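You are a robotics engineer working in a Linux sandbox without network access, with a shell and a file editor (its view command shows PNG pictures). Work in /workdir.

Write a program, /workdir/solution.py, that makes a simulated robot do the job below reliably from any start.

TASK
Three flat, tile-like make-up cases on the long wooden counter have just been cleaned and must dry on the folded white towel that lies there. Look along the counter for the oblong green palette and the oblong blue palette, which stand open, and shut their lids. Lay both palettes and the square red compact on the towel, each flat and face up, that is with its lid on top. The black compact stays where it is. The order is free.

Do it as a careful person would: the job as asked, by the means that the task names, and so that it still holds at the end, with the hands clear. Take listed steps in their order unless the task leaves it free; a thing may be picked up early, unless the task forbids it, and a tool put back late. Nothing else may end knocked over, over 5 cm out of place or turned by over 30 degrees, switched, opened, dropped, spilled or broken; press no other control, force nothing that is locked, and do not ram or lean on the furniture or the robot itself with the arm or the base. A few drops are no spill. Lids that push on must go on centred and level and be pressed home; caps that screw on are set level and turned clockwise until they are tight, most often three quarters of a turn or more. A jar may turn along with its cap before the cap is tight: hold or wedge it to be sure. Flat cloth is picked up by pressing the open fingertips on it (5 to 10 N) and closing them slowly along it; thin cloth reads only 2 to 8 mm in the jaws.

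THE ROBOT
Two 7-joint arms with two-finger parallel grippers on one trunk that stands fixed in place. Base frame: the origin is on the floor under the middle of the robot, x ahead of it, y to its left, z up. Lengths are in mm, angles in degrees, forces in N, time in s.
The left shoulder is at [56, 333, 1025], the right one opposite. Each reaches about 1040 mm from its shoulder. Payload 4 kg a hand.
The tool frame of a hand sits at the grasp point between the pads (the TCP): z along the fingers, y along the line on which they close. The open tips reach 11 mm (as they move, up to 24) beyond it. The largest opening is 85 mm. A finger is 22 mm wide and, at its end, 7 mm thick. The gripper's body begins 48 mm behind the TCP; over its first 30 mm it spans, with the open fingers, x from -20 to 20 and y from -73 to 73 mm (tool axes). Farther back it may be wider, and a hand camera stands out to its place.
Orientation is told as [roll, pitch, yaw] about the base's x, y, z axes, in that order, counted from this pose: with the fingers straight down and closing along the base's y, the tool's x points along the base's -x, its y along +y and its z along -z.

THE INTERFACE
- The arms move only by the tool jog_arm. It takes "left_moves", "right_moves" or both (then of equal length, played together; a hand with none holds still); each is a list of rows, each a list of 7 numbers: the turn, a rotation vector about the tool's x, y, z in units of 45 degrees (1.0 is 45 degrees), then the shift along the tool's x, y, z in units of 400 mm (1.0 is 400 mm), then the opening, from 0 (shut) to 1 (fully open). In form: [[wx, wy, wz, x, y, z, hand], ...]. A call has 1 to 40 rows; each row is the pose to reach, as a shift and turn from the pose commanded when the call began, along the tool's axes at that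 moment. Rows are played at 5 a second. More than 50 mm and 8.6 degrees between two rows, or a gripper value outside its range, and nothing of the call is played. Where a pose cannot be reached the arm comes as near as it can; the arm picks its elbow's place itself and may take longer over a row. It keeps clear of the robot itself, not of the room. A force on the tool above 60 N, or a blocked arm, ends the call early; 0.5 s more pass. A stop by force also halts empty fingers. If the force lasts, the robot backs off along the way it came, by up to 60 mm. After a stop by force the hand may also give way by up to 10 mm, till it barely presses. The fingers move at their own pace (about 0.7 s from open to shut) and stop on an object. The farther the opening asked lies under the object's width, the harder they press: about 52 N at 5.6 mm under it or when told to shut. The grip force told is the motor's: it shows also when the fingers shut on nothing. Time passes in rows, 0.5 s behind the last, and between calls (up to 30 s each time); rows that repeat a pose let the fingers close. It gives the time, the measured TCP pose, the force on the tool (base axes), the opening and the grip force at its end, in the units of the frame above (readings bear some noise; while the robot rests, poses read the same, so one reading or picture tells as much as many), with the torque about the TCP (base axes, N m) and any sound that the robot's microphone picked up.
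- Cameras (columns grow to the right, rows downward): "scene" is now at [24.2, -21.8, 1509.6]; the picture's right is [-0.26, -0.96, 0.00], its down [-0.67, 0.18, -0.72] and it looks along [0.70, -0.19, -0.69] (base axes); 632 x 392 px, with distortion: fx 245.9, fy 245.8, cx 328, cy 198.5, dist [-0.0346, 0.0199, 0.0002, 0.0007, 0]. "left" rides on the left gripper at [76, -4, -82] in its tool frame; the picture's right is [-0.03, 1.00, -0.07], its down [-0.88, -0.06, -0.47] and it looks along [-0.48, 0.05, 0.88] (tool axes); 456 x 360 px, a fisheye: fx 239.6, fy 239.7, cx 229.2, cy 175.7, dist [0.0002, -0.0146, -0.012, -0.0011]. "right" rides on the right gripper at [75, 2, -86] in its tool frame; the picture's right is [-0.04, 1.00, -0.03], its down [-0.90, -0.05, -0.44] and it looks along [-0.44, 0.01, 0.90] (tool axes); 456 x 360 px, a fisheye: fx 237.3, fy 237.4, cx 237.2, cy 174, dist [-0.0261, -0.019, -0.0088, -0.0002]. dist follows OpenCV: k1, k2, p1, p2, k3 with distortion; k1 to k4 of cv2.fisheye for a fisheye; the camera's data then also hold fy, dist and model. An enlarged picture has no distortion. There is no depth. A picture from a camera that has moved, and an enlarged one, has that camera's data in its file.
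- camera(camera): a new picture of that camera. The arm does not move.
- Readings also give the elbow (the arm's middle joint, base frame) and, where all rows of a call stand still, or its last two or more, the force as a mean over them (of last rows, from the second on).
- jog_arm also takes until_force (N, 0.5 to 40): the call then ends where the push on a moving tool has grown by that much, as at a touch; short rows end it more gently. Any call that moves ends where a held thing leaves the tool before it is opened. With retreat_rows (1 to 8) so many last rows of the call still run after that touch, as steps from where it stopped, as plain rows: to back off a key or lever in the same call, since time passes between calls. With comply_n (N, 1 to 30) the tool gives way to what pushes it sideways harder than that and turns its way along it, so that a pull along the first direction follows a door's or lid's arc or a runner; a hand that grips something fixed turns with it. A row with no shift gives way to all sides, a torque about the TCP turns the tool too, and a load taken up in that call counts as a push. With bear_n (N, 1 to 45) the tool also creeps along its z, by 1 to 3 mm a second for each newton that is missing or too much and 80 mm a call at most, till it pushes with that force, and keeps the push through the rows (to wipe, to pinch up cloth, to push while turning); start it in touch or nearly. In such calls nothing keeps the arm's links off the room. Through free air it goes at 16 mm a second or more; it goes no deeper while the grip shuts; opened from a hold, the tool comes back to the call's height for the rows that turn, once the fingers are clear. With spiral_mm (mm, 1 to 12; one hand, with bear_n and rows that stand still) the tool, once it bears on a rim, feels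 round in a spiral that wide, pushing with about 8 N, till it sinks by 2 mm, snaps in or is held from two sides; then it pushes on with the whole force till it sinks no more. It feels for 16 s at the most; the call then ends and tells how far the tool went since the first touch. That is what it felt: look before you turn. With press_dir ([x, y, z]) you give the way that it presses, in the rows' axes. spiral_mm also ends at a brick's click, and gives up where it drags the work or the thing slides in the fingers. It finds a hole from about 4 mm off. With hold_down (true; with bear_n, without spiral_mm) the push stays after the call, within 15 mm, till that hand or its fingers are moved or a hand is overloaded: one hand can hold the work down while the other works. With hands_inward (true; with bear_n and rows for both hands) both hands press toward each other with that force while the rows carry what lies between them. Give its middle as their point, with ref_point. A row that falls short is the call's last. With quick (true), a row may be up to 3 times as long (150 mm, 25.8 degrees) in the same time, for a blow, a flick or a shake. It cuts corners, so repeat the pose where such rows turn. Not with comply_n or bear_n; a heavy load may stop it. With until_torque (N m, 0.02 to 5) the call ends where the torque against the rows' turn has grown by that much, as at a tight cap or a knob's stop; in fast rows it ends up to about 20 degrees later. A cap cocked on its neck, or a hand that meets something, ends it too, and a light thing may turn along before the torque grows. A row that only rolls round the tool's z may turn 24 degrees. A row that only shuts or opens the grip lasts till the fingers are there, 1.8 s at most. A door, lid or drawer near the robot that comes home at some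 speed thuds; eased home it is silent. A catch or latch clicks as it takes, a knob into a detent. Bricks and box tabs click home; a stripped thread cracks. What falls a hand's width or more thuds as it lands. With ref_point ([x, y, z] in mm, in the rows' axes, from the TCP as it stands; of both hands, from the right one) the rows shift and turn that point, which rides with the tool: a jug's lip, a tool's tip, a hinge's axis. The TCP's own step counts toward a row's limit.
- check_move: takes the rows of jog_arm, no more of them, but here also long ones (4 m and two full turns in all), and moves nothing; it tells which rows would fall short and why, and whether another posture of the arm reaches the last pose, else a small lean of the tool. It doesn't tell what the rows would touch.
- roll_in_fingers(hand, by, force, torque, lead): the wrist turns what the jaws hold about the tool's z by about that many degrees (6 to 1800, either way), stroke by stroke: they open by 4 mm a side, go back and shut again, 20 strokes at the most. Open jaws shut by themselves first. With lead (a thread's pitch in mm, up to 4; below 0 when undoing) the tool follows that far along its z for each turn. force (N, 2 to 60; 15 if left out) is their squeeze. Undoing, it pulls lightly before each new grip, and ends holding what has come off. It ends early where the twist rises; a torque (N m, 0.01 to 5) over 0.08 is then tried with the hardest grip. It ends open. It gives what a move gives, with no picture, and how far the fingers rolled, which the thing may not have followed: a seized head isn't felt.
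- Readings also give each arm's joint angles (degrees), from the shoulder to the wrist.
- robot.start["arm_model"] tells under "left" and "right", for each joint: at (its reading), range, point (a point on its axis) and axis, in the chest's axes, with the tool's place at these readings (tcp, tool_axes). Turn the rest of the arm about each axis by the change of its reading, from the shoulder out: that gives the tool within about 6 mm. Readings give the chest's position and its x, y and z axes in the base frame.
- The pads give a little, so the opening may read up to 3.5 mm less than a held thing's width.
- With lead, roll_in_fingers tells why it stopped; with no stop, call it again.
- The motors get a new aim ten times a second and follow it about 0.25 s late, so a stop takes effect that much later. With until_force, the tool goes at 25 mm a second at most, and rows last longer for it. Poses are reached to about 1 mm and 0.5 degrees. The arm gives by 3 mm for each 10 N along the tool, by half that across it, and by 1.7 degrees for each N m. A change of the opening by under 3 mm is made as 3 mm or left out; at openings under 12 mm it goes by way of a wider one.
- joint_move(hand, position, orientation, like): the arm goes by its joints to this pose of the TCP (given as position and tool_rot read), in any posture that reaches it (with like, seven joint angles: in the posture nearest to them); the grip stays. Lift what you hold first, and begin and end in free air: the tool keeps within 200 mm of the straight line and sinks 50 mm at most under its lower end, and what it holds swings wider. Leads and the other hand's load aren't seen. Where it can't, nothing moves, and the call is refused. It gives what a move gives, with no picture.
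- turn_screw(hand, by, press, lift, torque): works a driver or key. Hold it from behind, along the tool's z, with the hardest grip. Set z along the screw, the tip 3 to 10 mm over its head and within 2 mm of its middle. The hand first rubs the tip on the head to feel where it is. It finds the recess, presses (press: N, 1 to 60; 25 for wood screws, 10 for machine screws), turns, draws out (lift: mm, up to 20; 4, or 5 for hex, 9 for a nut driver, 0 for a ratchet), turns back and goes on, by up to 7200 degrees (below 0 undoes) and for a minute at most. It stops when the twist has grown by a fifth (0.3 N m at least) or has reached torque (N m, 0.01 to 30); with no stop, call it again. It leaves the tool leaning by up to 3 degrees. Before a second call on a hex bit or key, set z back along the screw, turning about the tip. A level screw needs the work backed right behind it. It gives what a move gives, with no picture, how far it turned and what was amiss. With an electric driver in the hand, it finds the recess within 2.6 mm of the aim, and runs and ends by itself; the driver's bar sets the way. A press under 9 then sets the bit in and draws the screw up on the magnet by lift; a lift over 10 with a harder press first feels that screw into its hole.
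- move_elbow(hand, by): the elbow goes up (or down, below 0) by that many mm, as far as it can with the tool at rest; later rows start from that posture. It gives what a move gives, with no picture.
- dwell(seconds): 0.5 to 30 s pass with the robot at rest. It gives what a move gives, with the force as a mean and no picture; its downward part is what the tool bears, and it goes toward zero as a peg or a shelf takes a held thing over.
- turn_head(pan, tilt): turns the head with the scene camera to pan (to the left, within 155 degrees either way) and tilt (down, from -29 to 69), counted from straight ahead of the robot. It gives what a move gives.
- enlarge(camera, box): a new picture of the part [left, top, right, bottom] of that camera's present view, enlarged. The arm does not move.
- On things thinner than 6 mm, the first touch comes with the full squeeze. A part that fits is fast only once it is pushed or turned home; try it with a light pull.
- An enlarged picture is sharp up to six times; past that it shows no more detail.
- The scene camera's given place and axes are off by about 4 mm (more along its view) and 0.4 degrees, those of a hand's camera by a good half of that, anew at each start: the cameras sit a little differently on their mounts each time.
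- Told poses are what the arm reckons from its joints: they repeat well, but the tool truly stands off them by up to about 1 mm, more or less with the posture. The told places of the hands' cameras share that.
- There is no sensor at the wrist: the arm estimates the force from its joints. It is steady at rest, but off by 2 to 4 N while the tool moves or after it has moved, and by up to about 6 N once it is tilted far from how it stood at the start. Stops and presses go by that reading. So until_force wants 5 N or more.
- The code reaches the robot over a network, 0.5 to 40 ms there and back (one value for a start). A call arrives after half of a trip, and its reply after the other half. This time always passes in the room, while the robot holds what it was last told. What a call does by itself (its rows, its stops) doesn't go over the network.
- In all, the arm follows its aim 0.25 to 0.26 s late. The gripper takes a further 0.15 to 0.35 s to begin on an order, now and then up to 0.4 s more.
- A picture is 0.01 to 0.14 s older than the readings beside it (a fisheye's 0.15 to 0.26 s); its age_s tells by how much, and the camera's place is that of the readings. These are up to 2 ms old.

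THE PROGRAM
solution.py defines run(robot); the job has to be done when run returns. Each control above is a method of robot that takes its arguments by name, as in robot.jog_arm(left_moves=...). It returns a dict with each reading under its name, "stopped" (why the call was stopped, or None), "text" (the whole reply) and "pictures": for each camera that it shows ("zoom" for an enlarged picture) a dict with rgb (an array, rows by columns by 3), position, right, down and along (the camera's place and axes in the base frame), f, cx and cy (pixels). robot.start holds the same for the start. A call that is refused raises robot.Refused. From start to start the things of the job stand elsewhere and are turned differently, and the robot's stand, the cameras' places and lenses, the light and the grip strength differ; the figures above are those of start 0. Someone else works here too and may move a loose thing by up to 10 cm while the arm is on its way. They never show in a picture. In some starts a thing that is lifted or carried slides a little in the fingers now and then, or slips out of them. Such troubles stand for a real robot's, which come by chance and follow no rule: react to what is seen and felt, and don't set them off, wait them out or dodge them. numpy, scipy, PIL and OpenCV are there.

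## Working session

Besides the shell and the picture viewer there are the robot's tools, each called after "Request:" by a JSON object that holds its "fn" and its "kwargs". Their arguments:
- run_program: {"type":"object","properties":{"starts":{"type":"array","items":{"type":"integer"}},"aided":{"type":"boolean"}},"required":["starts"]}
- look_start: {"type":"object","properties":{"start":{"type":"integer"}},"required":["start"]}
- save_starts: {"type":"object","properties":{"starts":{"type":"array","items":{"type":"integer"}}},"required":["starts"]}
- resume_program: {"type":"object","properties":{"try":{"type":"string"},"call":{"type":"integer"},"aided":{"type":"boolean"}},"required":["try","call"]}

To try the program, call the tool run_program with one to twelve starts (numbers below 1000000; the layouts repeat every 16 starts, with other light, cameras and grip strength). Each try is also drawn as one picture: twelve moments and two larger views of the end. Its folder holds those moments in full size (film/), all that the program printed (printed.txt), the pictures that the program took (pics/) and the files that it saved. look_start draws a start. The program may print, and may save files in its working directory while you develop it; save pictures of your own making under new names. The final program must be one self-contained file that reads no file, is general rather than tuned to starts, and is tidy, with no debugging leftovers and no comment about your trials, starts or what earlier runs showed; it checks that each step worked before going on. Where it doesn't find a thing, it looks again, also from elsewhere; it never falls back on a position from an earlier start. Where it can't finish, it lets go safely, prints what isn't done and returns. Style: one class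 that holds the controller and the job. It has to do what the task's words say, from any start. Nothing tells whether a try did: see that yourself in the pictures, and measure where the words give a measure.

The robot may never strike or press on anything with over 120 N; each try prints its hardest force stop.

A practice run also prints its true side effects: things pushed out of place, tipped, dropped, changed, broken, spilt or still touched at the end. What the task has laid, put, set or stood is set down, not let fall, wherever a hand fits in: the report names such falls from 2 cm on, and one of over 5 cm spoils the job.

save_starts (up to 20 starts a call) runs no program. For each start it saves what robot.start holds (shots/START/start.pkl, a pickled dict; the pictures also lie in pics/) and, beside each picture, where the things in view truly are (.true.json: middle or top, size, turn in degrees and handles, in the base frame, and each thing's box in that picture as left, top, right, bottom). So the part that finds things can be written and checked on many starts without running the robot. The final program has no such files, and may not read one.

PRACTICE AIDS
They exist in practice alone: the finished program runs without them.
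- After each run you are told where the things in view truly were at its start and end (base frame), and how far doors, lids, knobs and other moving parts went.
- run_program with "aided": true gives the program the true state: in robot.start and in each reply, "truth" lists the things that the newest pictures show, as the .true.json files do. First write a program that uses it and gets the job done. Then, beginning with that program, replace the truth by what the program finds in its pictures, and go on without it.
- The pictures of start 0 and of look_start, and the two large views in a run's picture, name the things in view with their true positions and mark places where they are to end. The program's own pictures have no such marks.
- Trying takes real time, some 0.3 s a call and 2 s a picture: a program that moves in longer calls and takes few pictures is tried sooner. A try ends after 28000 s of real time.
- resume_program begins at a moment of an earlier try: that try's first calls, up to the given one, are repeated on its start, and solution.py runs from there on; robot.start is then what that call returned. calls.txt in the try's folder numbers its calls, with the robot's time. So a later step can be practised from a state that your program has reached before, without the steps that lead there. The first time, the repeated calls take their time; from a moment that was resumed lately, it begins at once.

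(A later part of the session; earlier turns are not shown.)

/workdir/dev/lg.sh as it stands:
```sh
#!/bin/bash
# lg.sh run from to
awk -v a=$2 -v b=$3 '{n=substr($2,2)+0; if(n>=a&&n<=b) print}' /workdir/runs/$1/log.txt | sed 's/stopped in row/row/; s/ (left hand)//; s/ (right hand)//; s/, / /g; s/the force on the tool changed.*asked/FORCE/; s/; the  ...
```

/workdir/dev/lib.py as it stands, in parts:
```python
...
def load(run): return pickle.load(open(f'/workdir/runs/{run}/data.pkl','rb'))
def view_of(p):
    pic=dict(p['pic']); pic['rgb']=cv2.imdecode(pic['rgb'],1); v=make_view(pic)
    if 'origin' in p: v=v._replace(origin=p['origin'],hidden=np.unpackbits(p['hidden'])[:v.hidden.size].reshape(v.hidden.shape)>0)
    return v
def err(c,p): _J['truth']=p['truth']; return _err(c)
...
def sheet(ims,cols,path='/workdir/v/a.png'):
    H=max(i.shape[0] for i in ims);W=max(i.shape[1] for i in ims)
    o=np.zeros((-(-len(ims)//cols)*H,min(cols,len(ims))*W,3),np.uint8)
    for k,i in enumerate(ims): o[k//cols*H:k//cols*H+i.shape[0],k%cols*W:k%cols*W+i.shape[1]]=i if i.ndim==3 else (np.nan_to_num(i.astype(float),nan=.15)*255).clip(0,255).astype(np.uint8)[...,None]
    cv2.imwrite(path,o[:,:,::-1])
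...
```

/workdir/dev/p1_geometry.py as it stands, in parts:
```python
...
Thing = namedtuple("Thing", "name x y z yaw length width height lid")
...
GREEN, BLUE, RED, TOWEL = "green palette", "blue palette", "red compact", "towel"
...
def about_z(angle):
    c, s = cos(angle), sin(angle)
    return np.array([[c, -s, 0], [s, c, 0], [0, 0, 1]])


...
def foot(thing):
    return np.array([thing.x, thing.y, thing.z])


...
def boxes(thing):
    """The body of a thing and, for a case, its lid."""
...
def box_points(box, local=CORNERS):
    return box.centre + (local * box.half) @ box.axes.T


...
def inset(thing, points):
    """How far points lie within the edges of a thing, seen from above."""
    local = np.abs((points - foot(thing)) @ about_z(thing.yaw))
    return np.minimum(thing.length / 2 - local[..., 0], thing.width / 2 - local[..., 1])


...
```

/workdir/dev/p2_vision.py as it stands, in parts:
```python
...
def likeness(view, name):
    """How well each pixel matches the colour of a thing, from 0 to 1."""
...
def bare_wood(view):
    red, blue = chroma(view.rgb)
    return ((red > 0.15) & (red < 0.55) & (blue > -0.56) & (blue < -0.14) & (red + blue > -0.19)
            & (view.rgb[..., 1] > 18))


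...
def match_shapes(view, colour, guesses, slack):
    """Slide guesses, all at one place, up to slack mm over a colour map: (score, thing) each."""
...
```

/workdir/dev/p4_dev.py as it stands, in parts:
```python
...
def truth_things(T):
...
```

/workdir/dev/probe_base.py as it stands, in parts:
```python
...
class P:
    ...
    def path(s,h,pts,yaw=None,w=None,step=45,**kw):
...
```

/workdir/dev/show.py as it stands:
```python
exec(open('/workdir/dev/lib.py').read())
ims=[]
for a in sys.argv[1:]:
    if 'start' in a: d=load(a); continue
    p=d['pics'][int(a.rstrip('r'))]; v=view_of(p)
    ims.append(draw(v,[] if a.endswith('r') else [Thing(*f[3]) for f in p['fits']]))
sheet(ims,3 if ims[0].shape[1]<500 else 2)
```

Request:
{"fn": "run_program", "kwargs": {"starts": [34,35,36,37,38,39,40,42,45,46,47], "aided": true}}

```text
start 34: the program ran to its end; ended at 399 s after 228 calls; force stops 0; side effects: none; picture: runs/012_start34/film.png
truly, at the start (base frame, mm): green eye shadow palette lid middle [569.0, 108.0, 867.0], turned to 111.2 degrees (shut 0.0, open 115.0); eye shadow palette middle [586.0, 71.0, 837.0], turned 26.0 degrees; folded bath towel middle [650.0, -197.0, 877.0]; blue eye shadow palette lid middle [675.0, 385.0, 867.0], turned to 114.9 degrees (shut 0.0, open 115.0); eye shadow palette middle [709.0, 360.0, 837.0], turned 54.0 degrees; powder compact middle [707.0, -525.0, 838.0], turned -167.0 degrees
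truly, at the end (base frame, mm): green eye shadow palette lid middle [645.0, -204.0, 930.0], turned to -0.0 degrees (shut 0.0, open 115.0); eye shadow palette middle [645.0, -203.0, 923.0], turned -31.0 degrees; folded bath towel middle [650.0, -198.0, 877.0]; blue eye shadow palette lid middle [635.0, -83.0, 930.0], turned to -0.0 degrees (shut 0.0, open 115.0); eye shadow palette middle [635.0, -83.0, 923.0], turned -2.0 degrees; powder compact middle [599.0, -307.0, 921.0], turned -2.0 degrees; black powder compact lid middle [626.0, -644.0, 846.0], turned to -0.0 degrees (shut 0.0, open 115.0); powder compact middle [627.0, -644.0, 838.0], turned -94.0 degrees
truly, parts that move: green eye shadow palette lid turns from 0 (shut) to 115 (open) degrees: 111.2 at the start, -0 to 111.2 on the way, -0 at the end; blue eye shadow palette lid turns from 0 (shut) to 115 (open) degrees: 114.9 at the start, -0 to 114.9 on the way, -0 at the end; black powder compact lid turns from 0 (shut) to 115 (open) degrees: -0 at the start, -0 to -0 on the way, -0 at the end; red powder compact lid turns from 0 (shut) to 115 (open) degrees: -0 at the start, -0 to -0 on the way, -0 at the end; straightener arm turns from 9 (shut) to 0 (open) degrees: 9 at the start, 9 to 9 on the way, 9 at the end; roller set switch turns from 0 (shut) to 16 (open) degrees: -0 at the start, -0 to -0 on the way, -0 at the end; grooming counter third top drawer slides from 0 (shut) to 480 (open) mm: 0 at the start, 0 to 0 on the way, 0 at the end; nail lamp tray slides from 0 (shut) to 110 (open) mm: 0 at the start, 0 to 0 on the way, 0 at the end
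blue palette: the fingers did not come to rest on the lid
clock 398.5 calls 228 pics 47

start 35: the program ran to its end; ended at 436 s after 253 calls; force stops 0; side effects: none; picture: runs/012_start35/film.png
truly, at the start (base frame, mm): green eye shadow palette lid middle [610.0, 272.0, 867.0], turned to 112.4 degrees (shut 0.0, open 115.0); eye shadow palette middle [568.0, 289.0, 835.0], turned -113.0 degrees; folded bath towel middle [624.0, -172.0, 874.0]; blue eye shadow palette lid middle [660.0, 470.0, 871.0], turned to 91.4 degrees (shut 0.0, open 115.0); eye shadow palette middle [640.0, 441.0, 835.0], turned -34.0 degrees; powder compact middle [615.0, -458.0, 835.0], turned -176.0 degrees
truly, at the end (base frame, mm): green eye shadow palette lid middle [631.0, -177.0, 927.0], turned to -0.0 degrees (shut 0.0, open 115.0); eye shadow palette middle [631.0, -177.0, 920.0], turned 165.0 degrees; folded bath towel middle [624.0, -172.0, 874.0]; blue eye shadow palette lid middle [657.0, -76.0, 928.0], turned to -0.0 degrees (shut 0.0, open 115.0); eye shadow palette middle [658.0, -76.0, 920.0], turned -15.0 degrees; powder compact middle [603.0, -278.0, 921.0], turned 165.0 degrees
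truly, parts that move: green eye shadow palette lid turns from 0 (shut) to 115 (open) degrees: 112.4 at the start, -0 to 112.4 on the way, -0 at the end; blue eye shadow palette lid turns from 0 (shut) to 115 (open) degrees: 91.4 at the start, -0 to 91.6 on the way, -0 at the end; red powder compact lid turns from 0 (shut) to 115 (open) degrees: -0 at the start, -0 to -0 on the way, -0 at the end; black powder compact lid turns from 0 (shut) to 115 (open) degrees: -0 at the start, -0 to -0 on the way, -0 at the end; straightener arm turns from 9 (shut) to 0 (open) degrees: 9 at the start, 9 to 9 on the way, 9 at the end; grooming counter second top drawer slides from 0 (shut) to 480 (open) mm: 0 at the start, 0 to 0 on the way, 0 at the end; nail lamp tray slides from 0 (shut) to 110 (open) mm: 0 at the start, 0 to 0 on the way, 0 at the end; grooming counter third top drawer slides from 0 (shut) to 480 (open) mm: 0 at the start, 0 to 0 on the way, 0 at the end
green palette: it is not where it was
green palette: the fingers did not come to rest on the lid
red compact: the hand did not arrive (stopped in row 6 (right hand): the held thing left the tool; the commanded pose is now the measured one)
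red compact: the hand did not arrive (stopped in row 10 (right hand): the held thing left the tool; the commanded pose is now the measured one)
clock 436.5 calls 253 pics 53

start 36: the program ran to its end; ended at 314 s after 185 calls; force stops 0; side effects: none; picture: runs/012_start36/film.png
truly, at the start (base frame, mm): green eye shadow palette lid middle [603.0, 228.0, 870.0], turned to 114.1 degrees (shut 0.0, open 115.0); eye shadow palette middle [643.0, 212.0, 840.0], turned 69.0 degrees; folded bath towel middle [612.0, -158.0, 880.0]; blue eye shadow palette lid middle [667.0, 587.0, 873.0], turned to 97.3 degrees (shut 0.0, open 115.0); eye shadow palette middle [698.0, 601.0, 840.0], turned 114.0 degrees; powder compact middle [535.0, -410.0, 840.0], turned 18.0 degrees
truly, at the end (base frame, mm): green eye shadow palette lid middle [625.0, -160.0, 931.0], turned to -0.0 degrees (shut 0.0, open 115.0); eye shadow palette middle [625.0, -160.0, 924.0], turned 170.0 degrees; folded bath towel middle [612.0, -158.0, 879.0]; blue eye shadow palette lid middle [644.0, -55.0, 931.0], turned to -0.0 degrees (shut 0.0, open 115.0); eye shadow palette middle [644.0, -55.0, 924.0], turned 170.0 degrees; powder compact middle [606.0, -262.0, 925.0], turned -10.0 degrees
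truly, parts that move: green eye shadow palette lid turns from 0 (shut) to 115 (open) degrees: 114.1 at the start, -0 to 114.1 on the way, -0 at the end; blue eye shadow palette lid turns from 0 (shut) to 115 (open) degrees: 97.3 at the start, -0 to 97.3 on the way, -0 at the end; red powder compact lid turns from 0 (shut) to 115 (open) degrees: -0 at the start, -0 to -0 on the way, -0 at the end; black powder compact lid turns from 0 (shut) to 115 (open) degrees: -0 at the start, -0 to -0 on the way, -0 at the end; straightener arm turns from 9 (shut) to 0 (open) degrees: 9 at the start, 9 to 9 on the way, 9 at the end; ultrasonic cleaner start key slides from 0 (shut) to 3 (open) mm: -0 at the start, -0 to -0 on the way, -0 at the end; grooming counter second top drawer slides from 0 (shut) to 480 (open) mm: 0 at the start, 0 to 0 on the way, 0 at the end; grooming counter third top drawer slides from 0 (shut) to 480 (open) mm: 0 at the start, 0 to 0 on the way, 0 at the end
clock 313.8 calls 185 pics 43

start 37: the program ran to its end; ended at 438 s after 256 calls; force stops 1, the hardest at 60 N; side effects: none; picture: runs/012_start37/film.png
truly, at the start (base frame, mm): green eye shadow palette lid middle [589.0, 353.0, 887.0], turned to 100.0 degrees (shut 0.0, open 115.0); eye shadow palette middle [572.0, 318.0, 851.0], turned -26.0 degrees; folded bath towel middle [651.0, -85.0, 891.0]; blue eye shadow palette lid middle [549.0, 421.0, 885.0], turned to 109.7 degrees (shut 0.0, open 115.0); eye shadow palette middle [532.0, 463.0, 851.0], turned -159.0 degrees; powder compact middle [755.0, -336.0, 852.0], turned 101.0 degrees
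truly, at the end (base frame, mm): green eye shadow palette lid middle [654.0, -97.0, 943.0], turned to -0.0 degrees (shut 0.0, open 115.0); eye shadow palette middle [654.0, -96.0, 936.0], turned 3.0 degrees; folded bath towel middle [651.0, -85.0, 890.0]; blue eye shadow palette lid middle [647.0, 7.0, 943.0], turned to -0.0 degrees (shut 0.0, open 115.0); eye shadow palette middle [647.0, 7.0, 936.0], turned -176.0 degrees; powder compact middle [660.0, -199.0, 937.0], turned -177.0 degrees
truly, parts that move: green eye shadow palette lid turns from 0 (shut) to 115 (open) degrees: 100 at the start, -0 to 100 on the way, -0 at the end; blue eye shadow palette lid turns from 0 (shut) to 115 (open) degrees: 109.7 at the start, -0 to 111 on the way, -0 at the end; nail lamp long key slides from 0 (shut) to 3 (open) mm: -0 at the start, -0 to -0 on the way, -0 at the end; nail lamp short key slides from 0 (shut) to 3 (open) mm: -0 at the start, -0 to -0 on the way, -0 at the end; nail lamp tray slides from 0 (shut) to 110 (open) mm: 0 at the start, 0 to 0 on the way, 0 at the end; black powder compact lid turns from 0 (shut) to 115 (open) degrees: -0 at the start, -0 to -0 on the way, -0 at the end; red powder compact lid turns from 0 (shut) to 115 (open) degrees: -0 at the start, -0 to -0 on the way, -0 at the end; straightener arm turns from 9 (shut) to 0 (open) degrees: 9 at the start, 9 to 9 on the way, 9 at the end
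green palette: the hand did not arrive (stopped in row 5 (left hand): the held thing left the tool; the commanded pose is now the measured one)
green palette: the fingers did not come to rest on the lid
clock 437.6 calls 256 pics 51

start 38: the program ran to its end; ended at 433 s after 269 calls; force stops 0; side effects: none; picture: runs/012_start38/film.png
truly, at the start (base frame, mm): green eye shadow palette lid middle [596.0, 345.0, 884.0], turned to 93.4 degrees (shut 0.0, open 115.0); eye shadow palette middle [562.0, 345.0, 849.0], turned -90.0 degrees; folded bath towel middle [621.0, -139.0, 889.0]; blue eye shadow palette lid middle [686.0, 327.0, 885.0], turned to 89.0 degrees (shut 0.0, open 115.0); eye shadow palette middle [706.0, 352.0, 849.0], turned 142.0 degrees; powder compact middle [557.0, -454.0, 850.0], turned 178.0 degrees
truly, at the end (base frame, mm): green eye shadow palette lid middle [624.0, -140.0, 941.0], turned to -0.0 degrees (shut 0.0, open 115.0); eye shadow palette middle [624.0, -140.0, 934.0], turned 6.0 degrees; folded bath towel middle [621.0, -139.0, 888.0]; blue eye shadow palette lid middle [616.0, -34.0, 941.0], turned to -0.0 degrees (shut 0.0, open 115.0); eye shadow palette middle [616.0, -34.0, 934.0], turned -175.0 degrees; powder compact middle [634.0, -247.0, 934.0], turned -174.0 degrees
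truly, parts that move: green eye shadow palette lid turns from 0 (shut) to 115 (open) degrees: 93.4 at the start, -0 to 93.4 on the way, -0 at the end; blue eye shadow palette lid turns from 0 (shut) to 115 (open) degrees: 89 at the start, -0 to 89.9 on the way, -0 at the end; red powder compact lid turns from 0 (shut) to 115 (open) degrees: -0 at the start, -0 to -0 on the way, -0 at the end; nail lamp short key slides from 0 (shut) to 3 (open) mm: -0 at the start, -0 to -0 on the way, -0 at the end; nail lamp long key slides from 0 (shut) to 3 (open) mm: -0 at the start, -0 to -0 on the way, -0 at the end; black powder compact lid turns from 0 (shut) to 115 (open) degrees: -0 at the start, -0 to -0 on the way, -0 at the end; straightener arm turns from 9 (shut) to 0 (open) degrees: 9 at the start, 9 to 9 on the way, 9 at the end; grooming counter second top drawer slides from 0 (shut) to 480 (open) mm: 0 at the start, 0 to 0 on the way, 0 at the end
red compact: the hand did not arrive (stopped in row 16 (right hand): the held thing left the tool; the commanded pose is now the measured one)
red compact: the hand did not arrive (stopped in row 5 (right hand): the held thing left the tool; the commanded pose is now the measured one)
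clock 433.0 calls 269 pics 58

start 39: the program ran to its end; ended at 337 s after 203 calls; force stops 0; side effects: none; picture: runs/012_start39/film.png
truly, at the start (base frame, mm): green eye shadow palette lid middle [580.0, 116.0, 868.0], turned to 97.4 degrees (shut 0.0, open 115.0); eye shadow palette middle [547.0, 124.0, 836.0], turned -103.0 degrees; folded bath towel middle [688.0, -158.0, 876.0]; blue eye shadow palette lid middle [725.0, 459.0, 868.0], turned to 97.1 degrees (shut 0.0, open 115.0); eye shadow palette middle [699.0, 481.0, 836.0], turned -130.0 degrees; powder compact middle [624.0, -488.0, 837.0], turned -149.0 degrees
truly, at the end (base frame, mm): green eye shadow palette lid middle [683.0, -154.0, 928.0], turned to -0.0 degrees (shut 0.0, open 115.0); eye shadow palette middle [683.0, -153.0, 921.0], turned -24.0 degrees; folded bath towel middle [688.0, -158.0, 875.0]; blue eye shadow palette lid middle [656.0, -34.0, 925.0], turned to -0.0 degrees (shut 0.0, open 115.0); eye shadow palette middle [656.0, -35.0, 918.0], turned -174.0 degrees; powder compact middle [650.0, -262.0, 916.0], turned 6.0 degrees
truly, parts that move: green eye shadow palette lid turns from 0 (shut) to 115 (open) degrees: 97.4 at the start, -0 to 97.4 on the way, -0 at the end; blue eye shadow palette lid turns from 0 (shut) to 115 (open) degrees: 97.1 at the start, 0 to 97.1 on the way, -0 at the end; red powder compact lid turns from 0 (shut) to 115 (open) degrees: -0 at the start, -0 to -0 on the way, -0 at the end; black powder compact lid turns from 0 (shut) to 115 (open) degrees: -0 at the start, -0 to -0 on the way, -0 at the end; straightener arm turns from 9 (shut) to 0 (open) degrees: 9 at the start, 9 to 9 on the way, 9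 at the end; grooming counter third top drawer slides from 0 (shut) to 480 (open) mm: 0 at the start, 0 to 0 on the way, 0 at the end; nail lamp tray slides from 0 (shut) to 110 (open) mm: 0 at the start, 0 to 0 on the way, 0 at the end; grooming counter second top drawer slides from 0 (shut) to 480 (open) mm: 0 at the start, 0 to 0 on the way, 0 at the end
green palette: the hand did not arrive (stopped in row 11 (left hand): the held thing left the tool; the commanded pose is now the measured one)
clock 337.1 calls 203 pics 44

start 40: the program ran to its end; ended at 349 s after 213 calls; force stops 0; side effects: none; picture: runs/012_start40/film.png
truly, at the start (base frame, mm): green eye shadow palette lid middle [687.0, 199.0, 869.0], turned to 92.7 degrees (shut 0.0, open 115.0); eye shadow palette middle [687.0, 231.0, 837.0], turned 180.0 degrees; folded bath towel middle [668.0, -101.0, 877.0]; blue eye shadow palette lid middle [529.0, 448.0, 870.0], turned to 89.3 degrees (shut 0.0, open 115.0); eye shadow palette middle [559.0, 454.0, 837.0], turned 101.0 degrees; powder compact middle [599.0, -358.0, 838.0], turned -67.0 degrees
truly, at the end (base frame, mm): green eye shadow palette lid middle [672.0, -107.0, 928.0], turned to -0.0 degrees (shut 0.0, open 115.0); eye shadow palette middle [672.0, -107.0, 922.0], turned 179.0 degrees; folded bath towel middle [668.0, -101.0, 876.0]; blue eye shadow palette lid middle [673.0, -2.0, 929.0], turned to -0.0 degrees (shut 0.0, open 115.0); eye shadow palette middle [673.0, -2.0, 922.0], turned -1.0 degrees; powder compact middle [668.0, -214.0, 923.0], turned 179.0 degrees
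truly, parts that move: green eye shadow palette lid turns from 0 (shut) to 115 (open) degrees: 92.7 at the start, -0 to 93 on the way, -0 at the end; blue eye shadow palette lid turns from 0 (shut) to 115 (open) degrees: 89.3 at the start, -0 to 89.3 on the way, -0 at the end; red powder compact lid turns from 0 (shut) to 115 (open) degrees: -0 at the start, -0 to -0 on the way, -0 at the end; black powder compact lid turns from 0 (shut) to 115 (open) degrees: -0 at the start, -0 to -0 on the way, -0 at the end; straightener arm turns from 9 (shut) to 0 (open) degrees: 9 at the start, 9 to 9 on the way, 9 at the end; roller set switch turns from 0 (shut) to 16 (open) degrees: -0 at the start, -0 to -0 on the way, -0 at the end; grooming counter third top drawer slides from 0 (shut) to 480 (open) mm: 0 at the start, 0 to 0 on the way, 0 at the end; nail lamp tray slides from 0 (shut) to 110 (open) mm: 0 at the start, 0 to 0 on the way, 0 at the end
clock 349.5 calls 213 pics 48

start 42: the program ran to its end; ended at 323 s after 181 calls; force stops 0; side effects: none; picture: runs/012_start42/film.png
truly, at the start (base frame, mm): green eye shadow palette lid middle [696.0, 226.0, 875.0], turned to 113.8 degrees (shut 0.0, open 115.0); eye shadow palette middle [650.0, 233.0, 843.0], turned -99.0 degrees; folded bath towel middle [696.0, -197.0, 883.0]; blue eye shadow palette lid middle [630.0, 427.0, 877.0], turned to 104.4 degrees (shut 0.0, open 115.0); eye shadow palette middle [597.0, 453.0, 843.0], turned -128.0 degrees; powder compact middle [675.0, -487.0, 843.0], turned 144.0 degrees
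truly, at the end (base frame, mm): green eye shadow palette lid middle [713.0, -91.0, 934.0], turned to -0.0 degrees (shut 0.0, open 115.0); eye shadow palette middle [714.0, -91.0, 927.0], turned -3.0 degrees; folded bath towel middle [696.0, -197.0, 882.0]; blue eye shadow palette lid middle [695.0, -195.0, 934.0], turned to -0.0 degrees (shut 0.0, open 115.0); eye shadow palette middle [695.0, -195.0, 927.0], turned 177.0 degrees; powder compact middle [705.0, -300.0, 927.0], turned -3.0 degrees
truly, parts that move: green eye shadow palette lid turns from 0 (shut) to 115 (open) degrees: 113.8 at the start, -0 to 113.8 on the way, -0 at the end; blue eye shadow palette lid turns from 0 (shut) to 115 (open) degrees: 104.4 at the start, -0 to 105.2 on the way, -0 at the end; red powder compact lid turns from 0 (shut) to 115 (open) degrees: -0 at the start, -0 to -0 on the way, -0 at the end; black powder compact lid turns from 0 (shut) to 115 (open) degrees: -0 at the start, -0 to -0 on the way, -0 at the end; straightener arm turns from 9 (shut) to 0 (open) degrees: 9 at the start, 9 to 9 on the way, 9 at the end; nail lamp short key slides from 0 (shut) to 3 (open) mm: -0 at the start, -0 to -0 on the way, -0 at the end; nail lamp tray slides from 0 (shut) to 110 (open) mm: 0 at the start, 0 to 0 on the way, 0 at the end; grooming counter second top drawer slides from 0 (shut) to 480 (open) mm: 0 at the start, 0 to 0 on the way, 0 at the end
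clock 322.8 calls 181 pics 40

start 45: the program ran to its end; ended at 341 s after 206 calls; force stops 0; side effects: none; picture: runs/012_start45/film.png
truly, at the start (base frame, mm): green eye shadow palette lid middle [522.0, 320.0, 865.0], turned to 114.8 degrees (shut 0.0, open 115.0); eye shadow palette middle [540.0, 360.0, 835.0], turned 156.0 degrees; folded bath towel middle [672.0, -110.0, 876.0]; blue eye shadow palette lid middle [711.0, 328.0, 869.0], turned to 94.1 degrees (shut 0.0, open 115.0); eye shadow palette middle [706.0, 361.0, 835.0], turned -172.0 degrees; powder compact middle [771.0, -394.0, 836.0], turned 5.0 degrees
truly, at the end (base frame, mm): green eye shadow palette lid middle [675.0, -113.0, 928.0], turned to -0.0 degrees (shut 0.0, open 115.0); eye shadow palette middle [675.0, -113.0, 922.0], turned -178.0 degrees; folded bath towel middle [672.0, -110.0, 875.0]; blue eye shadow palette lid middle [670.0, -9.0, 929.0], turned to -0.0 degrees (shut 0.0, open 115.0); eye shadow palette middle [670.0, -9.0, 922.0], turned -178.0 degrees; powder compact middle [678.0, -219.0, 922.0], turned 3.0 degrees
truly, parts that move: green eye shadow palette lid turns from 0 (shut) to 115 (open) degrees: 114.8 at the start, -0 to 114.8 on the way, -0 at the end; blue eye shadow palette lid turns from 0 (shut) to 115 (open) degrees: 94.1 at the start, -0 to 94.2 on the way, -0 at the end; nail lamp long key slides from 0 (shut) to 3 (open) mm: -0 at the start, -0 to -0 on the way, -0 at the end; nail lamp short key slides from 0 (shut) to 3 (open) mm: -0 at the start, -0 to -0 on the way, -0 at the end; black powder compact lid turns from 0 (shut) to 115 (open) degrees: -0 at the start, -0 to -0 on the way, -0 at the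 end; red powder compact lid turns from 0 (shut) to 115 (open) degrees: -0 at the start, -0 to -0 on the way, -0 at the end; straightener arm turns from 9 (shut) to 0 (open) degrees: 9 at the start, 9 to 9 on the way, 9 at the end; roller set switch turns from 0 (shut) to 16 (open) degrees: -0 at the start, -0 to -0 on the way, -0 at the end
red compact: the hand did not arrive (stopped in row 7 (right hand): the held thing left the tool; the commanded pose is now the measured one)
clock 341.0 calls 206 pics 44

start 46: the program ran to its end; ended at 459 s after 279 calls; force stops 0; side effects: none; picture: runs/012_start46/film.png
truly, at the start (base frame, mm): green eye shadow palette lid middle [626.0, 159.0, 871.0], turned to 103.3 degrees (shut 0.0, open 115.0); eye shadow palette middle [587.0, 154.0, 837.0], turned -82.0 degrees; folded bath towel middle [660.0, -177.0, 877.0]; blue eye shadow palette lid middle [750.0, 524.0, 868.0], turned to 115.0 degrees (shut 0.0, open 115.0); eye shadow palette middle [795.0, 515.0, 837.0], turned 79.0 degrees; powder compact middle [602.0, -499.0, 838.0], turned 73.0 degrees; practice nail stand middle [848.0, 263.0, 847.0], turned 99.0 degrees; practice nail stand middle [871.0, 383.0, 847.0], turned 39.0 degrees
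truly, at the end (base frame, mm): green eye shadow palette lid middle [662.0, -174.0, 929.0], turned to -0.0 degrees (shut 0.0, open 115.0); eye shadow palette middle [662.0, -174.0, 922.0], turned -6.0 degrees; folded bath towel middle [660.0, -177.0, 876.0]; blue eye shadow palette lid middle [671.0, -69.0, 929.0], turned to -0.0 degrees (shut 0.0, open 115.0); eye shadow palette middle [671.0, -69.0, 922.0], turned -6.0 degrees; powder compact middle [651.0, -276.0, 924.0], turned 175.0 degrees; black powder compact lid middle [638.0, -612.0, 845.0], turned to -0.0 degrees (shut 0.0, open 115.0)
truly, parts that move: green eye shadow palette lid turns from 0 (shut) to 115 (open) degrees: 103.3 at the start, -0 to 103.3 on the way, -0 at the end; blue eye shadow palette lid turns from 0 (shut) to 115 (open) degrees: 115 at the start, -0 to 115 on the way, -0 at the end; red powder compact lid turns from 0 (shut) to 115 (open) degrees: -0 at the start, -0 to -0 on the way, -0 at the end; black powder compact lid turns from 0 (shut) to 115 (open) degrees: -0 at the start, -0 to -0 on the way, -0 at the end; straightener arm turns from 9 (shut) to 0 (open) degrees: 9 at the start, 9 to 9 on the way, 9 at the end; ultrasonic cleaner start key slides from 0 (shut) to 3 (open) mm: -0 at the start, -0 to -0 on the way, -0 at the end; tweezers arm turns from 0 (shut) to 6 (open) degrees: 6 at the start, 6 to 6 on the way, 6 at the end; grooming counter third top drawer slides from 0 (shut) to 480 (open) mm: 0 at the start, 0 to 0 on the way, 0 at the end
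clock 459.4 calls 279 pics 74

start 47: the program ran to its end; ended at 62 s after 52 calls; force stops 0; side effects: none; picture: runs/012_start47/film.png
truly, at the start (base frame, mm): green eye shadow palette lid middle [634.0, 118.0, 888.0], turned to 105.9 degrees (shut 0.0, open 115.0); eye shadow palette middle [594.0, 133.0, 854.0], turned -111.0 degrees; folded bath towel middle [692.0, -127.0, 893.0]; blue eye shadow palette lid middle [659.0, 524.0, 889.0], turned to 100.0 degrees (shut 0.0, open 115.0); eye shadow palette middle [648.0, 486.0, 854.0], turned -16.0 degrees; powder compact middle [672.0, -385.0, 854.0], turned 17.0 degrees; red powder compact lid middle [672.0, -385.0, 862.0], turned to -0.0 degrees (shut 0.0, open 115.0)
truly, at the end (base frame, mm): green eye shadow palette lid middle [634.0, 118.0, 888.0], turned to 105.9 degrees (shut 0.0, open 115.0); eye shadow palette middle [594.0, 133.0, 854.0], turned -111.0 degrees; folded bath towel middle [692.0, -127.0, 893.0]; blue eye shadow palette lid middle [659.0, 524.0, 889.0], turned to 100.0 degrees (shut 0.0, open 115.0); eye shadow palette middle [648.0, 486.0, 854.0], turned -16.0 degrees; powder compact middle [672.0, -385.0, 854.0], turned 17.0 degrees
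truly, parts that move: green eye shadow palette lid turns from 0 (shut) to 115 (open) degrees: 105.9 at the start, 105.9 to 105.9 on the way, 105.9 at the end; blue eye shadow palette lid turns from 0 (shut) to 115 (open) degrees: 100 at the start, 100 to 100 on the way, 100 at the end; red powder compact lid turns from 0 (shut) to 115 (open) degrees: -0 at the start, -0 to -0 on the way, -0 at the end; black powder compact lid turns from 0 (shut) to 115 (open) degrees: -0 at the start, -0 to -0 on the way, -0 at the end; straightener arm turns from 9 (shut) to 0 (open) degrees: 9 at the start, 9 to 9 on the way, 9 at the end
Stopped: the towel was not found
Not done: the green palette does not lie shut on the towel.
Not done: the blue palette does not lie shut on the towel.
Not done: the red compact does not lie shut on the towel.
clock 61.7 calls 52 pics 18
```

```bash
cd /workdir && grep -v "  jog" runs/012_start47/log.txt | cut -c1-150; grep -h "fit_towel" runs/012_start*/log.txt | awk '{print $5}' | sort | tr '\n' ' '; echo; grep -n "STOP" runs/012_start37/log.txt | grep -v "force on the tool changed" | cut -c1-260; python3 dev/show.py 012_start47 10r 14 15 16
```

```text
  18.8 #8 p1 mount_error [-1.1  1.8  0.2]
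  23.0 #14 p3 plane_height [842.80 0.80]
  26.4 #17 p4 front_edge [[[518.52 240.07] [508.02 540.07]] 0.87082213]
  36.7 #25 p6 mount_error [ 1.3  0.2 -1.4]
  40.9 #31 p8 plane_height [851.80 0.84]
  44.1 #34 p9 front_edge [[[559.41 -540.43] [544.41 -240.43]] 0.72756]
  56.3 #46 p14 fit_towel 0.30 tow err(47.8 6.6 -1.7 y0.0 W-2.2 l0.0/0) L4.1 top-3.7
  57.6 #48 p15 fit_towel 0.32 tow err(94.4 7.4 -1.7 y-2.8 W5.9 l0.0/0) L1.5 top-2.9
  59.4 #50 p16 fit_towel 0.24 tow err(332.8 1016.1 -1.7 y-37.4 W4.1 l0.0/0) L1.4 top-3.2
  61.7 #52 p17 fit_towel 0.30 tow err(187.0 -906.7 -1.7 y87.4 W-4.4 l0.0/0) L-2.7 top-3.8
0.24 0.30 0.30 0.32 0.69 0.73 0.82 0.84 0.94 0.94 0.94 0.94 0.95 0.96 0.96 0.96 0.96 0.96 0.96 0.96 0.96 0.97 0.97 0.97 0.97 0.97 0.97 0.97 0.97 0.97 0.97 0.97 0.97 0.97 0.97 0.98 0.98 0.98 0.98 0.98 0.98 0.98 0.98 0.98 0.98 0.98 0.99 0.99 0.99 1.00 1.00 1.00 1.00 1.00 1.00 1.00 
104: 167.7 #95 p22   jog l 9 bear45 [559.5, 298.1, 885.0] [-0.3, -0.1, 153.6] F [1.0, -1.4, 0.3] w 0.0 g85 q [-5, 36, -15, 89, 11, 57, 14] STOP stopped in row 2 (left hand): the force on the tool passed its limit at 60 N (the readings click
124: 186.8 #108 p24   jog l 28  [588.2, 311.2, 950.9] [-0.1, 22.1, 153.4] F [1.3, 0.2, -1.7] w 29.3 g2 q [-14, 24, -13, 100, -9, 37, 36] STOP stopped in row 5 (left hand): the held thing left the tool; the commanded pose is now the  
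```

View /workdir/v/a.png

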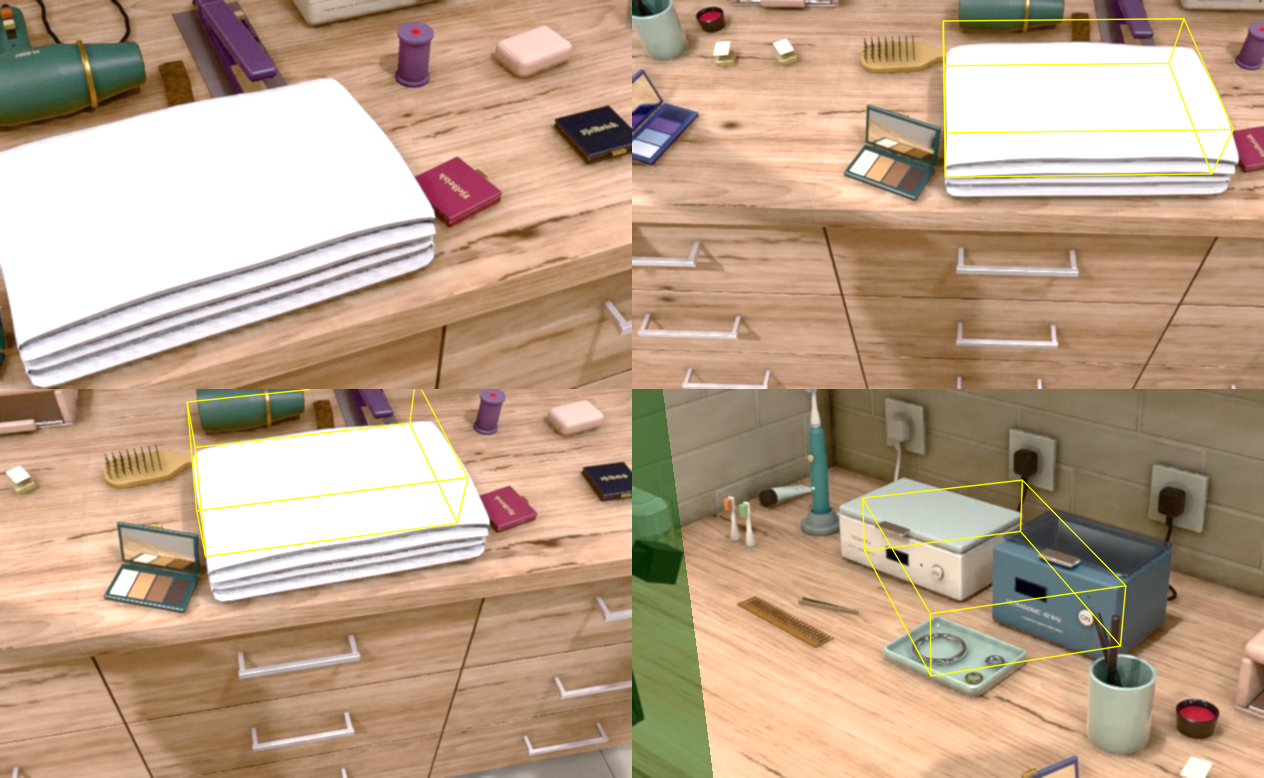

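```bash
cd /workdir && python3 - <<'E'
exec(open('/workdir/dev/lib.py').read())
d=load('012_start47'); ims=[]
for i in (10,14,15):
    p=d['pics'][i]; v=view_of(p); col=likeness(v,TOWEL); ims.append(col)
    if i==10: ims.append(bare_wood(v)); continue
    g=Thing(*p['fits'][0][1]); print(err(g,p))
    for k in range(3):
        s,g=match_shapes(v,col,[g._replace(yaw=y) for y in range(0,180,6)],150)[0]; print('  ',s,err(g,p))
raw=cv2.imdecode(d['pics'][14]['pic']['rgb'],1); print(np.median(raw.reshape(-1,3),axis=0))
sheet(ims,2)
E
dev/lg.sh 012_start37 84 97 250 | sed 's/ q \[[^]]*\]//'; grep -n "#95" runs/012_start37/log.txt | cut -c150-700; grep -h plane_height runs/01[12]_start*/log.txt | awk '{printf "%s %s ", $5,$6} NR%2==0{print ""}' | tr '\n' ';'
```

```text
tow err(-160.6 171.5 -1.7 y84.6 W-0.2 l0.0/0) L-2.6 top-3.7
   0.5027653462177998 tow err(53.9 14.0 -1.7 y0.6 W-0.2 l0.0/0) L-2.6 top-3.7
   0.7255761945569837 tow err(1.9 -2.0 -1.7 y0.6 W-0.2 l0.0/0) L-2.6 top-3.7
   0.6867282970531566 tow err(10.3 3.8 -1.7 y0.6 W-0.2 l0.0/0) L-2.6 top-3.7
tow err(-149.2 58.6 -1.7 y84.6 W-0.2 l0.0/0) L-2.6 top-3.7
   0.48376743213550466 tow err(51.1 18.6 -1.7 y-5.4 W-0.2 l0.0/0) L-2.6 top-3.7
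   0.7104363312592378 tow err(4.1 6.7 -1.7 y0.6 W-0.2 l0.0/0) L-2.6 top-3.7
   0.6706419248838682 tow err(13.1 5.4 -1.7 y0.6 W-0.2 l0.0/0) L-2.6 top-3.7
[144. 105.  79.]
 150.8 #84 p21 jog l 10 [562.5 307.3 958.4] [0.2 -0.1 153.6] F [1.5 -0.9 1.1] w 0.0 g75 
 151.6 #85 p21 jog l 1 [561.6 308.8 957.6] [0.0 0.3 153.6] F [1.4 -0.5 0.6] w 0.0 g76 
 151.6 #86 p22 track_case 0.99 gre err(0.5 0.5 3.6 y0.4 W-0.9 l-3.5/4)
 151.6 #86 p22 confirm gre(568 320 851 y334 W61.6 l0) -> gre err(0.5 0.5 3.6 y0.4 W-0.4 l-3.5/4) 
 153.5 #87 p22 jog l 7 [580.0 339.9 901.5] [0.3 -0.1 153.0] F [-0.2 2.4 -1.6] w 0.0 g76 
 155.8 #88 p22 jog l 10 7 [580.0 339.9 885.5] [0.3 -0.1 153.5] F [-1.0 1.8 0.2] w 0.0 g76 STOP row 9: FORCE; the c 
 157.2 #89 p22 jog l 8 7 [579.8 339.8 885.6] [-0.2 0.1 153.5] F [-1.4 1.1 -0.3] w 0.0 g76 STOP row 5: FORCE; the c 
 157.2 #89 p22 feel [580. 340.4 873.8] -> True 
 157.2 #89 p22 touch_lid gre(570 320 851 y333 W61.6 l0) -> -2.21 
 158.8 #90 p22 jog l 5 [559.0 298.8 901.5] [-0.3 0.1 153.5] F [-0.4 0.5 -2.6] w 0.0 g75 
 160.8 #91 p22 jog l 10 7 [559.1 298.3 888.4] [0.0 -0.3 153.5] F [1.9 0.0 -0.2] w 0.0 g75 STOP row 8: FORCE; the c 
 162.3 #92 p22 jog l 10 7 [559.1 298.3 888.4] [0.0 -0.3 153.5] F [1.8 0.1 -0.5] w 0.0 g75 STOP row 5: FORCE; the c 
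 162.3 #92 p22 feel [559.1 298.7 873.8] -> True 
 162.3 #92 p22 touch_lid gre(570 320 851 y333 W61.6 l0) -> 0.59 
 164.6 #93 p22 jog l 9 bear15 [559.2 298.5 887.4] [-0.1 -0.1 153.5] F [-2.9 0.5 14.9] w 0.0 g85 
 166.9 #94 p22 jog l 9 bear30 [559.2 298.2 886.5] [-0.3 0.0 153.5] F [-8.0 1.1 31.0] w 0.0 g84 
 167.7 #95 p22 jog l 9 bear45 [559.5 298.1 885.0] [-0.3 -0.1 153.6] F [1.0 -1.4 0.3] w 0.0 g85 STOP row 2: the force on the tool passed its limit at 60 N (the readings click
 169.0 #96 p22 jog l 4 [559.3 298.0 934.3] [-0.4 0.0 153.6] F [1.7 0.9 -2.3] w 0.0 g75 
 169.0 #96 p22 latch_lid gre(568 320 851 y334 W61.6 l0) -> None 
 171.7 #97 p22 jog l 11 [460.1 324.1 1075.6] [0.2 20.2 178.3] F [2.3 1.5 -0.8] w 85.3 g0 
ed in row 2 (left hand): the force on the tool passed its limit at 60 N (the readings click
[840.80 0.85] [840.80 0.79] ;[830.70 0.76] [830.70 0.79] ;[835.90 0.90] [840.90 0.79] ;[836.70 0.68] [832.70 0.90] ;[832.00 0.84] [835.00 0.83] ;[833.70 0.78] [832.70 0.84] ;[832.00 0.82] [834.00 0.87] ;[832.80 0.79] [841.80 0.70] ;[833.80 0.84] [839.80 0.84] ;[852.60 0.70] [848.60 0.83] ;[842.60 0.81] [841.60 0.84] ;[833.90 0.82] [825.90 0.81] ;[825.70 0.82] [833.70 0.80] ;[838.80 0.79] [834.80 0.86] ;[825.90 0.82] [835.90 0.75] ;[832.80 0.89] [836.80 0.87] ;[842.80 0.80] [851.80 0.84] ;
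```

View /workdir/v/a.png

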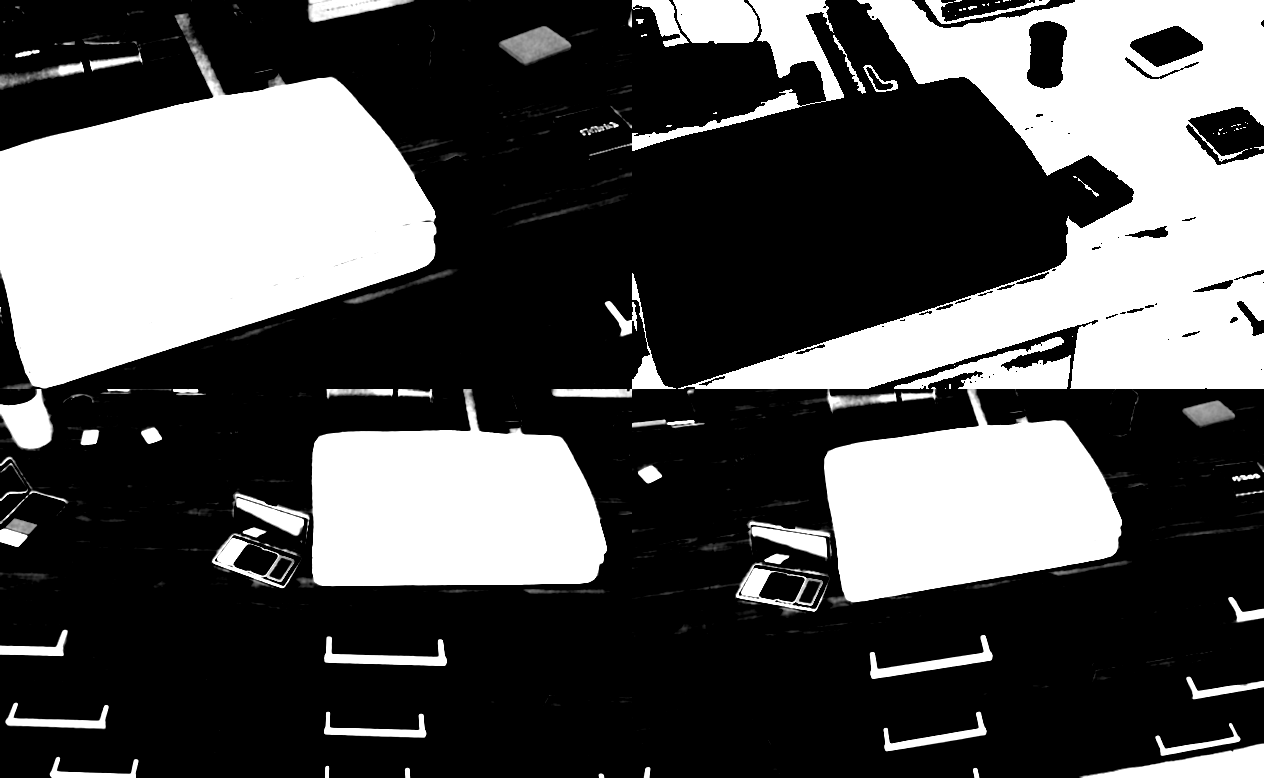

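```bash
cd /workdir && cat > dev/fin.py <<'E'
exec(open('/workdir/dev/lib.py').read())
for run in sorted(os.path.basename(r) for a in sys.argv[1:] for r in glob.glob('/workdir/runs/'+a+'*')):
    d=load(run); tw=None; out={}
    for p in d['pics']:
        T=truth_things(p['truth']); tw=T.get(TOWEL,tw)
        for n,t in T.items():
            if n==TOWEL or tw is None or inset(tw,foot(t))<0: continue
            o=[o for o in p['truth'] if o['name'] in('eye shadow palette','powder compact') and o['centre'][:2]==[t.x,t.y]][0]
            loc=(foot(t)-foot(tw))@about_z(tw.yaw)
            out[n]='%s tilt %s at(%.0f %.0f) dz %.0f m %.0f'%(n[:3],o.get('tilt'),loc[0],loc[1],o['centre'][2]-t.height/2-tw.z,inset(tw,box_points(boxes(t)[0])).min())
    print(run,' | '.join(out.values()))
E
python3 dev/fin.py 011 012; grep -v "  jog" runs/012_start46/log.txt | grep -n "fit_case\|sightings\|find" | cut -c1-130 | sed -n 1,22p;  grep -B4 -A3 "!! confirm" runs/012_start35/log.txt | cut -c1-130
```

```text
011_start0 gre tilt 0 at(-2 5) dz 86 m 69 | blu tilt 0 at(103 3) dz 87 m 55 | red tilt 0 at(-107 9) dz 86 m 46
011_start1 gre tilt 0 at(-1 -11) dz 88 m 59 | blu tilt 1 at(104 -13) dz 88 m 52 | red tilt 1 at(-107 -9) dz 88 m 47
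011_start11 gre tilt 0 at(-2 9) dz 87 m 60 | blu tilt 0 at(101 7) dz 87 m 54 | red tilt 1 at(-106 11) dz 87 m 49
011_start12 gre tilt 0 at(1 -10) dz 86 m 56 | blu tilt 0 at(106 -11) dz 86 m 48 | red tilt 1 at(-105 -9) dz 86 m 49
011_start8 gre tilt 1 at(6 10) dz 88 m 63 | blu tilt 1 at(109 8) dz 88 m 50 | red tilt 1 at(-96 34) dz 87 m 54
011_start9 gre tilt 1 at(1 17) dz 87 m 54 | blu tilt 1 at(105 17) dz 87 m 51 | red tilt 1 at(-102 17) dz 88 m 51
012_start34 gre tilt 1 at(-5 5) dz 86 m 61 | blu tilt 1 at(114 19) dz 86 m 43 | red tilt 1 at(-111 47) dz 83 m 40
012_start35 gre tilt 1 at(-3 -8) dz 86 m 60 | blu tilt 1 at(101 -10) dz 86 m 53 | red tilt 0 at(-108 -5) dz 86 m 43
012_start36 gre tilt 0 at(0 -13) dz 85 m 60 | blu tilt 0 at(107 -13) dz 85 m 51 | red tilt 1 at(-103 -13) dz 86 m 52
012_start37 gre tilt 1 at(-11 -2) dz 86 m 66 | blu tilt 1 at(92 -3) dz 86 m 64 | red tilt 0 at(-114 -1) dz 86 m 37
012_start38 gre tilt 0 at(-1 -3) dz 86 m 66 | blu tilt 0 at(105 -7) dz 86 m 50 | red tilt 0 at(-109 -0) dz 86 m 42
012_start39 gre tilt 2 at(5 4) dz 88 m 63 | blu tilt 3 at(126 19) dz 84 m 34 | red tilt 4 at(-99 49) dz 82 m 42
012_start40 gre tilt 1 at(-6 -4) dz 88 m 70 | blu tilt 0 at(99 -4) dz 88 m 60 | red tilt 0 at(-113 -1) dz 87 m 38
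012_start42 gre tilt 0 at(106 -15) dz 85 m 48 | blu tilt 1 at(2 1) dz 85 m 67 | red tilt 1 at(-103 -12) dz 85 m 52
012_start45 gre tilt 0 at(-3 -3) dz 87 m 68 | blu tilt 0 at(101 -3) dz 87 m 56 | red tilt 0 at(-109 -1) dz 86 m 42
012_start46 gre tilt 0 at(3 -2) dz 87 m 68 | blu tilt 1 at(109 -1) dz 87 m 48 | red tilt 1 at(-99 -0) dz 88 m 55
012_start47 
8:  60.2 #46 p14 sightings red compact -> [red err(7.1 0.5 1.8 y0.5 W3.0 l0.0/-0) red err(253.6 24.7 1.8 y-8.4 W3.0 l0.0/-0) red e
9:  73.5 #49 p15 fit_case 1.00 red err(0.6 -0.9 1.8 y0.0 W0.0 l0.0/-0)
10:  73.5 #49 p15 find red compact -> red err(0.6 -0.9 1.8 y0.0 W0.0 l0.0/-0) 
11:  73.5 #49 p15 sightings blue palette -> [blu err(-0.8 1.2 1.8 y0.1 W0.0 l0.3/115) blu err(-148.3 -345.6 1.8 y-159.9 W0.0 l-62.
12:  90.7 #54 p16 fit_case 1.00 blu err(-0.7 0.1 1.8 y-0.3 W-0.7 l0.9/115)
13:  90.7 #54 p16 find blue palette -> blu err(-0.7 0.1 1.8 y-0.3 W-0.7 l0.9/115) 
14:  90.7 #54 p16 sightings green palette -> [gre err(346.2 546.8 1.8 y75.3 W0.0 l-103.3/103) gre err(385.1 382.1 1.8 y113.7 W0.0 
15: 108.4 #57 p17 fit_case 0.22 gre err(350.2 614.5 1.8 y66.2 W0.1 l-103.3/103)
16: 111.9 #60 p18 fit_case 0.33 gre err(350.9 620.6 1.8 y77.9 W-0.0 l-103.3/103)
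17: 115.7 #63 p19 fit_case 0.32 gre err(330.1 562.1 1.8 y-12.1 W1.4 l-51.7/103)
18: 119.9 #66 p20 fit_case 0.23 gre err(417.7 453.6 1.8 y13.8 W-1.1 l6.0/103)
19: 123.0 #69 p21 fit_case 0.33 gre err(476.0 463.4 1.8 y168.0 W-0.8 l-37.4/103)
20: 134.7 #74 p22 fit_case 0.40 gre err(372.8 -206.6 1.8 y169.7 W6.9 l-78.5/103)
21: 147.1 #79 p23 fit_case 0.45 gre err(379.0 -218.9 1.8 y168.4 W8.4 l-79.9/103)
22: 151.0 #82 p24 fit_case 0.39 gre err(372.8 -242.1 1.8 y167.9 W7.8 l-77.9/103)
24: 165.1 #94 p29 sightings green palette -> [gre err(386.0 383.3 1.8 y114.4 W0.0 l-85.3/103) gre err(371.5 550.1 1.8 y90.7 W0.0 l
25: 174.1 #97 p30 fit_case 0.24 gre err(417.8 454.8 1.8 y13.1 W-0.4 l4.5/103)
26: 177.2 #100 p31 fit_case 0.32 gre err(477.0 464.4 1.8 y168.1 W1.6 l-47.2/103)
27: 181.0 #103 p32 fit_case 0.20 gre err(328.1 588.0 1.8 y168.3 W0.2 l-69.2/103)
28: 184.5 #106 p33 fit_case 0.56 gre err(477.3 470.9 1.8 y-179.8 W0.0 l-75.8/103)
29: 187.3 #109 p34 fit_case 0.36 gre err(501.4 462.5 1.8 y101.5 W0.4 l13.1/103)
30: 191.7 #112 p35 fit_case 0.34 gre err(474.2 453.6 1.8 y-17.4 W0.6 l5.8/103)
 125.1 #70 p19 plan_push  -> [0.00 push_pose[180, 0]] (0.0s)
 128.5 #71 p19   jog l 14  [632.6, 260.7, 959.0] [0.1, -0.1, -153.2] F [-1.7, 0.1, 1.6] w 0.0 g32 q [-10, 45, -36, 63, 25, 79, -50
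 129.2 #72 p19   jog l 1  [632.6, 260.9, 958.3] [0.1, -0.1, -153.2] F [-1.8, 0.3, 1.1] w 0.0 g32 q [-10, 45, -36, 63, 25, 79, -50]
 129.2 #73 p20 track_case 0.99 gre err(3.3 1.0 7.3 y0.2 W-3.4 l1.0/46)
 129.2 #73 p20 !! confirm it is not where it was
 129.2 #73 p20 !! push_lid it is not where it was
 130.6 #74 p20   jog l 4  [632.7, 260.8, 1008.4] [0.1, -0.1, -153.2] F [0.0, 0.3, 0.6] w 0.0 g32 q [-9, 43, -36, 56, 24, 87, -48] 
 133.1 #75 p20   jog l 10  [512.8, 293.5, 1062.3] [-0.3, 20.1, 175.6] F [-1.4, 1.1, 0.8] w 85.2 g0 q [-39, 12, -52, 99, 14, 54, -1
```

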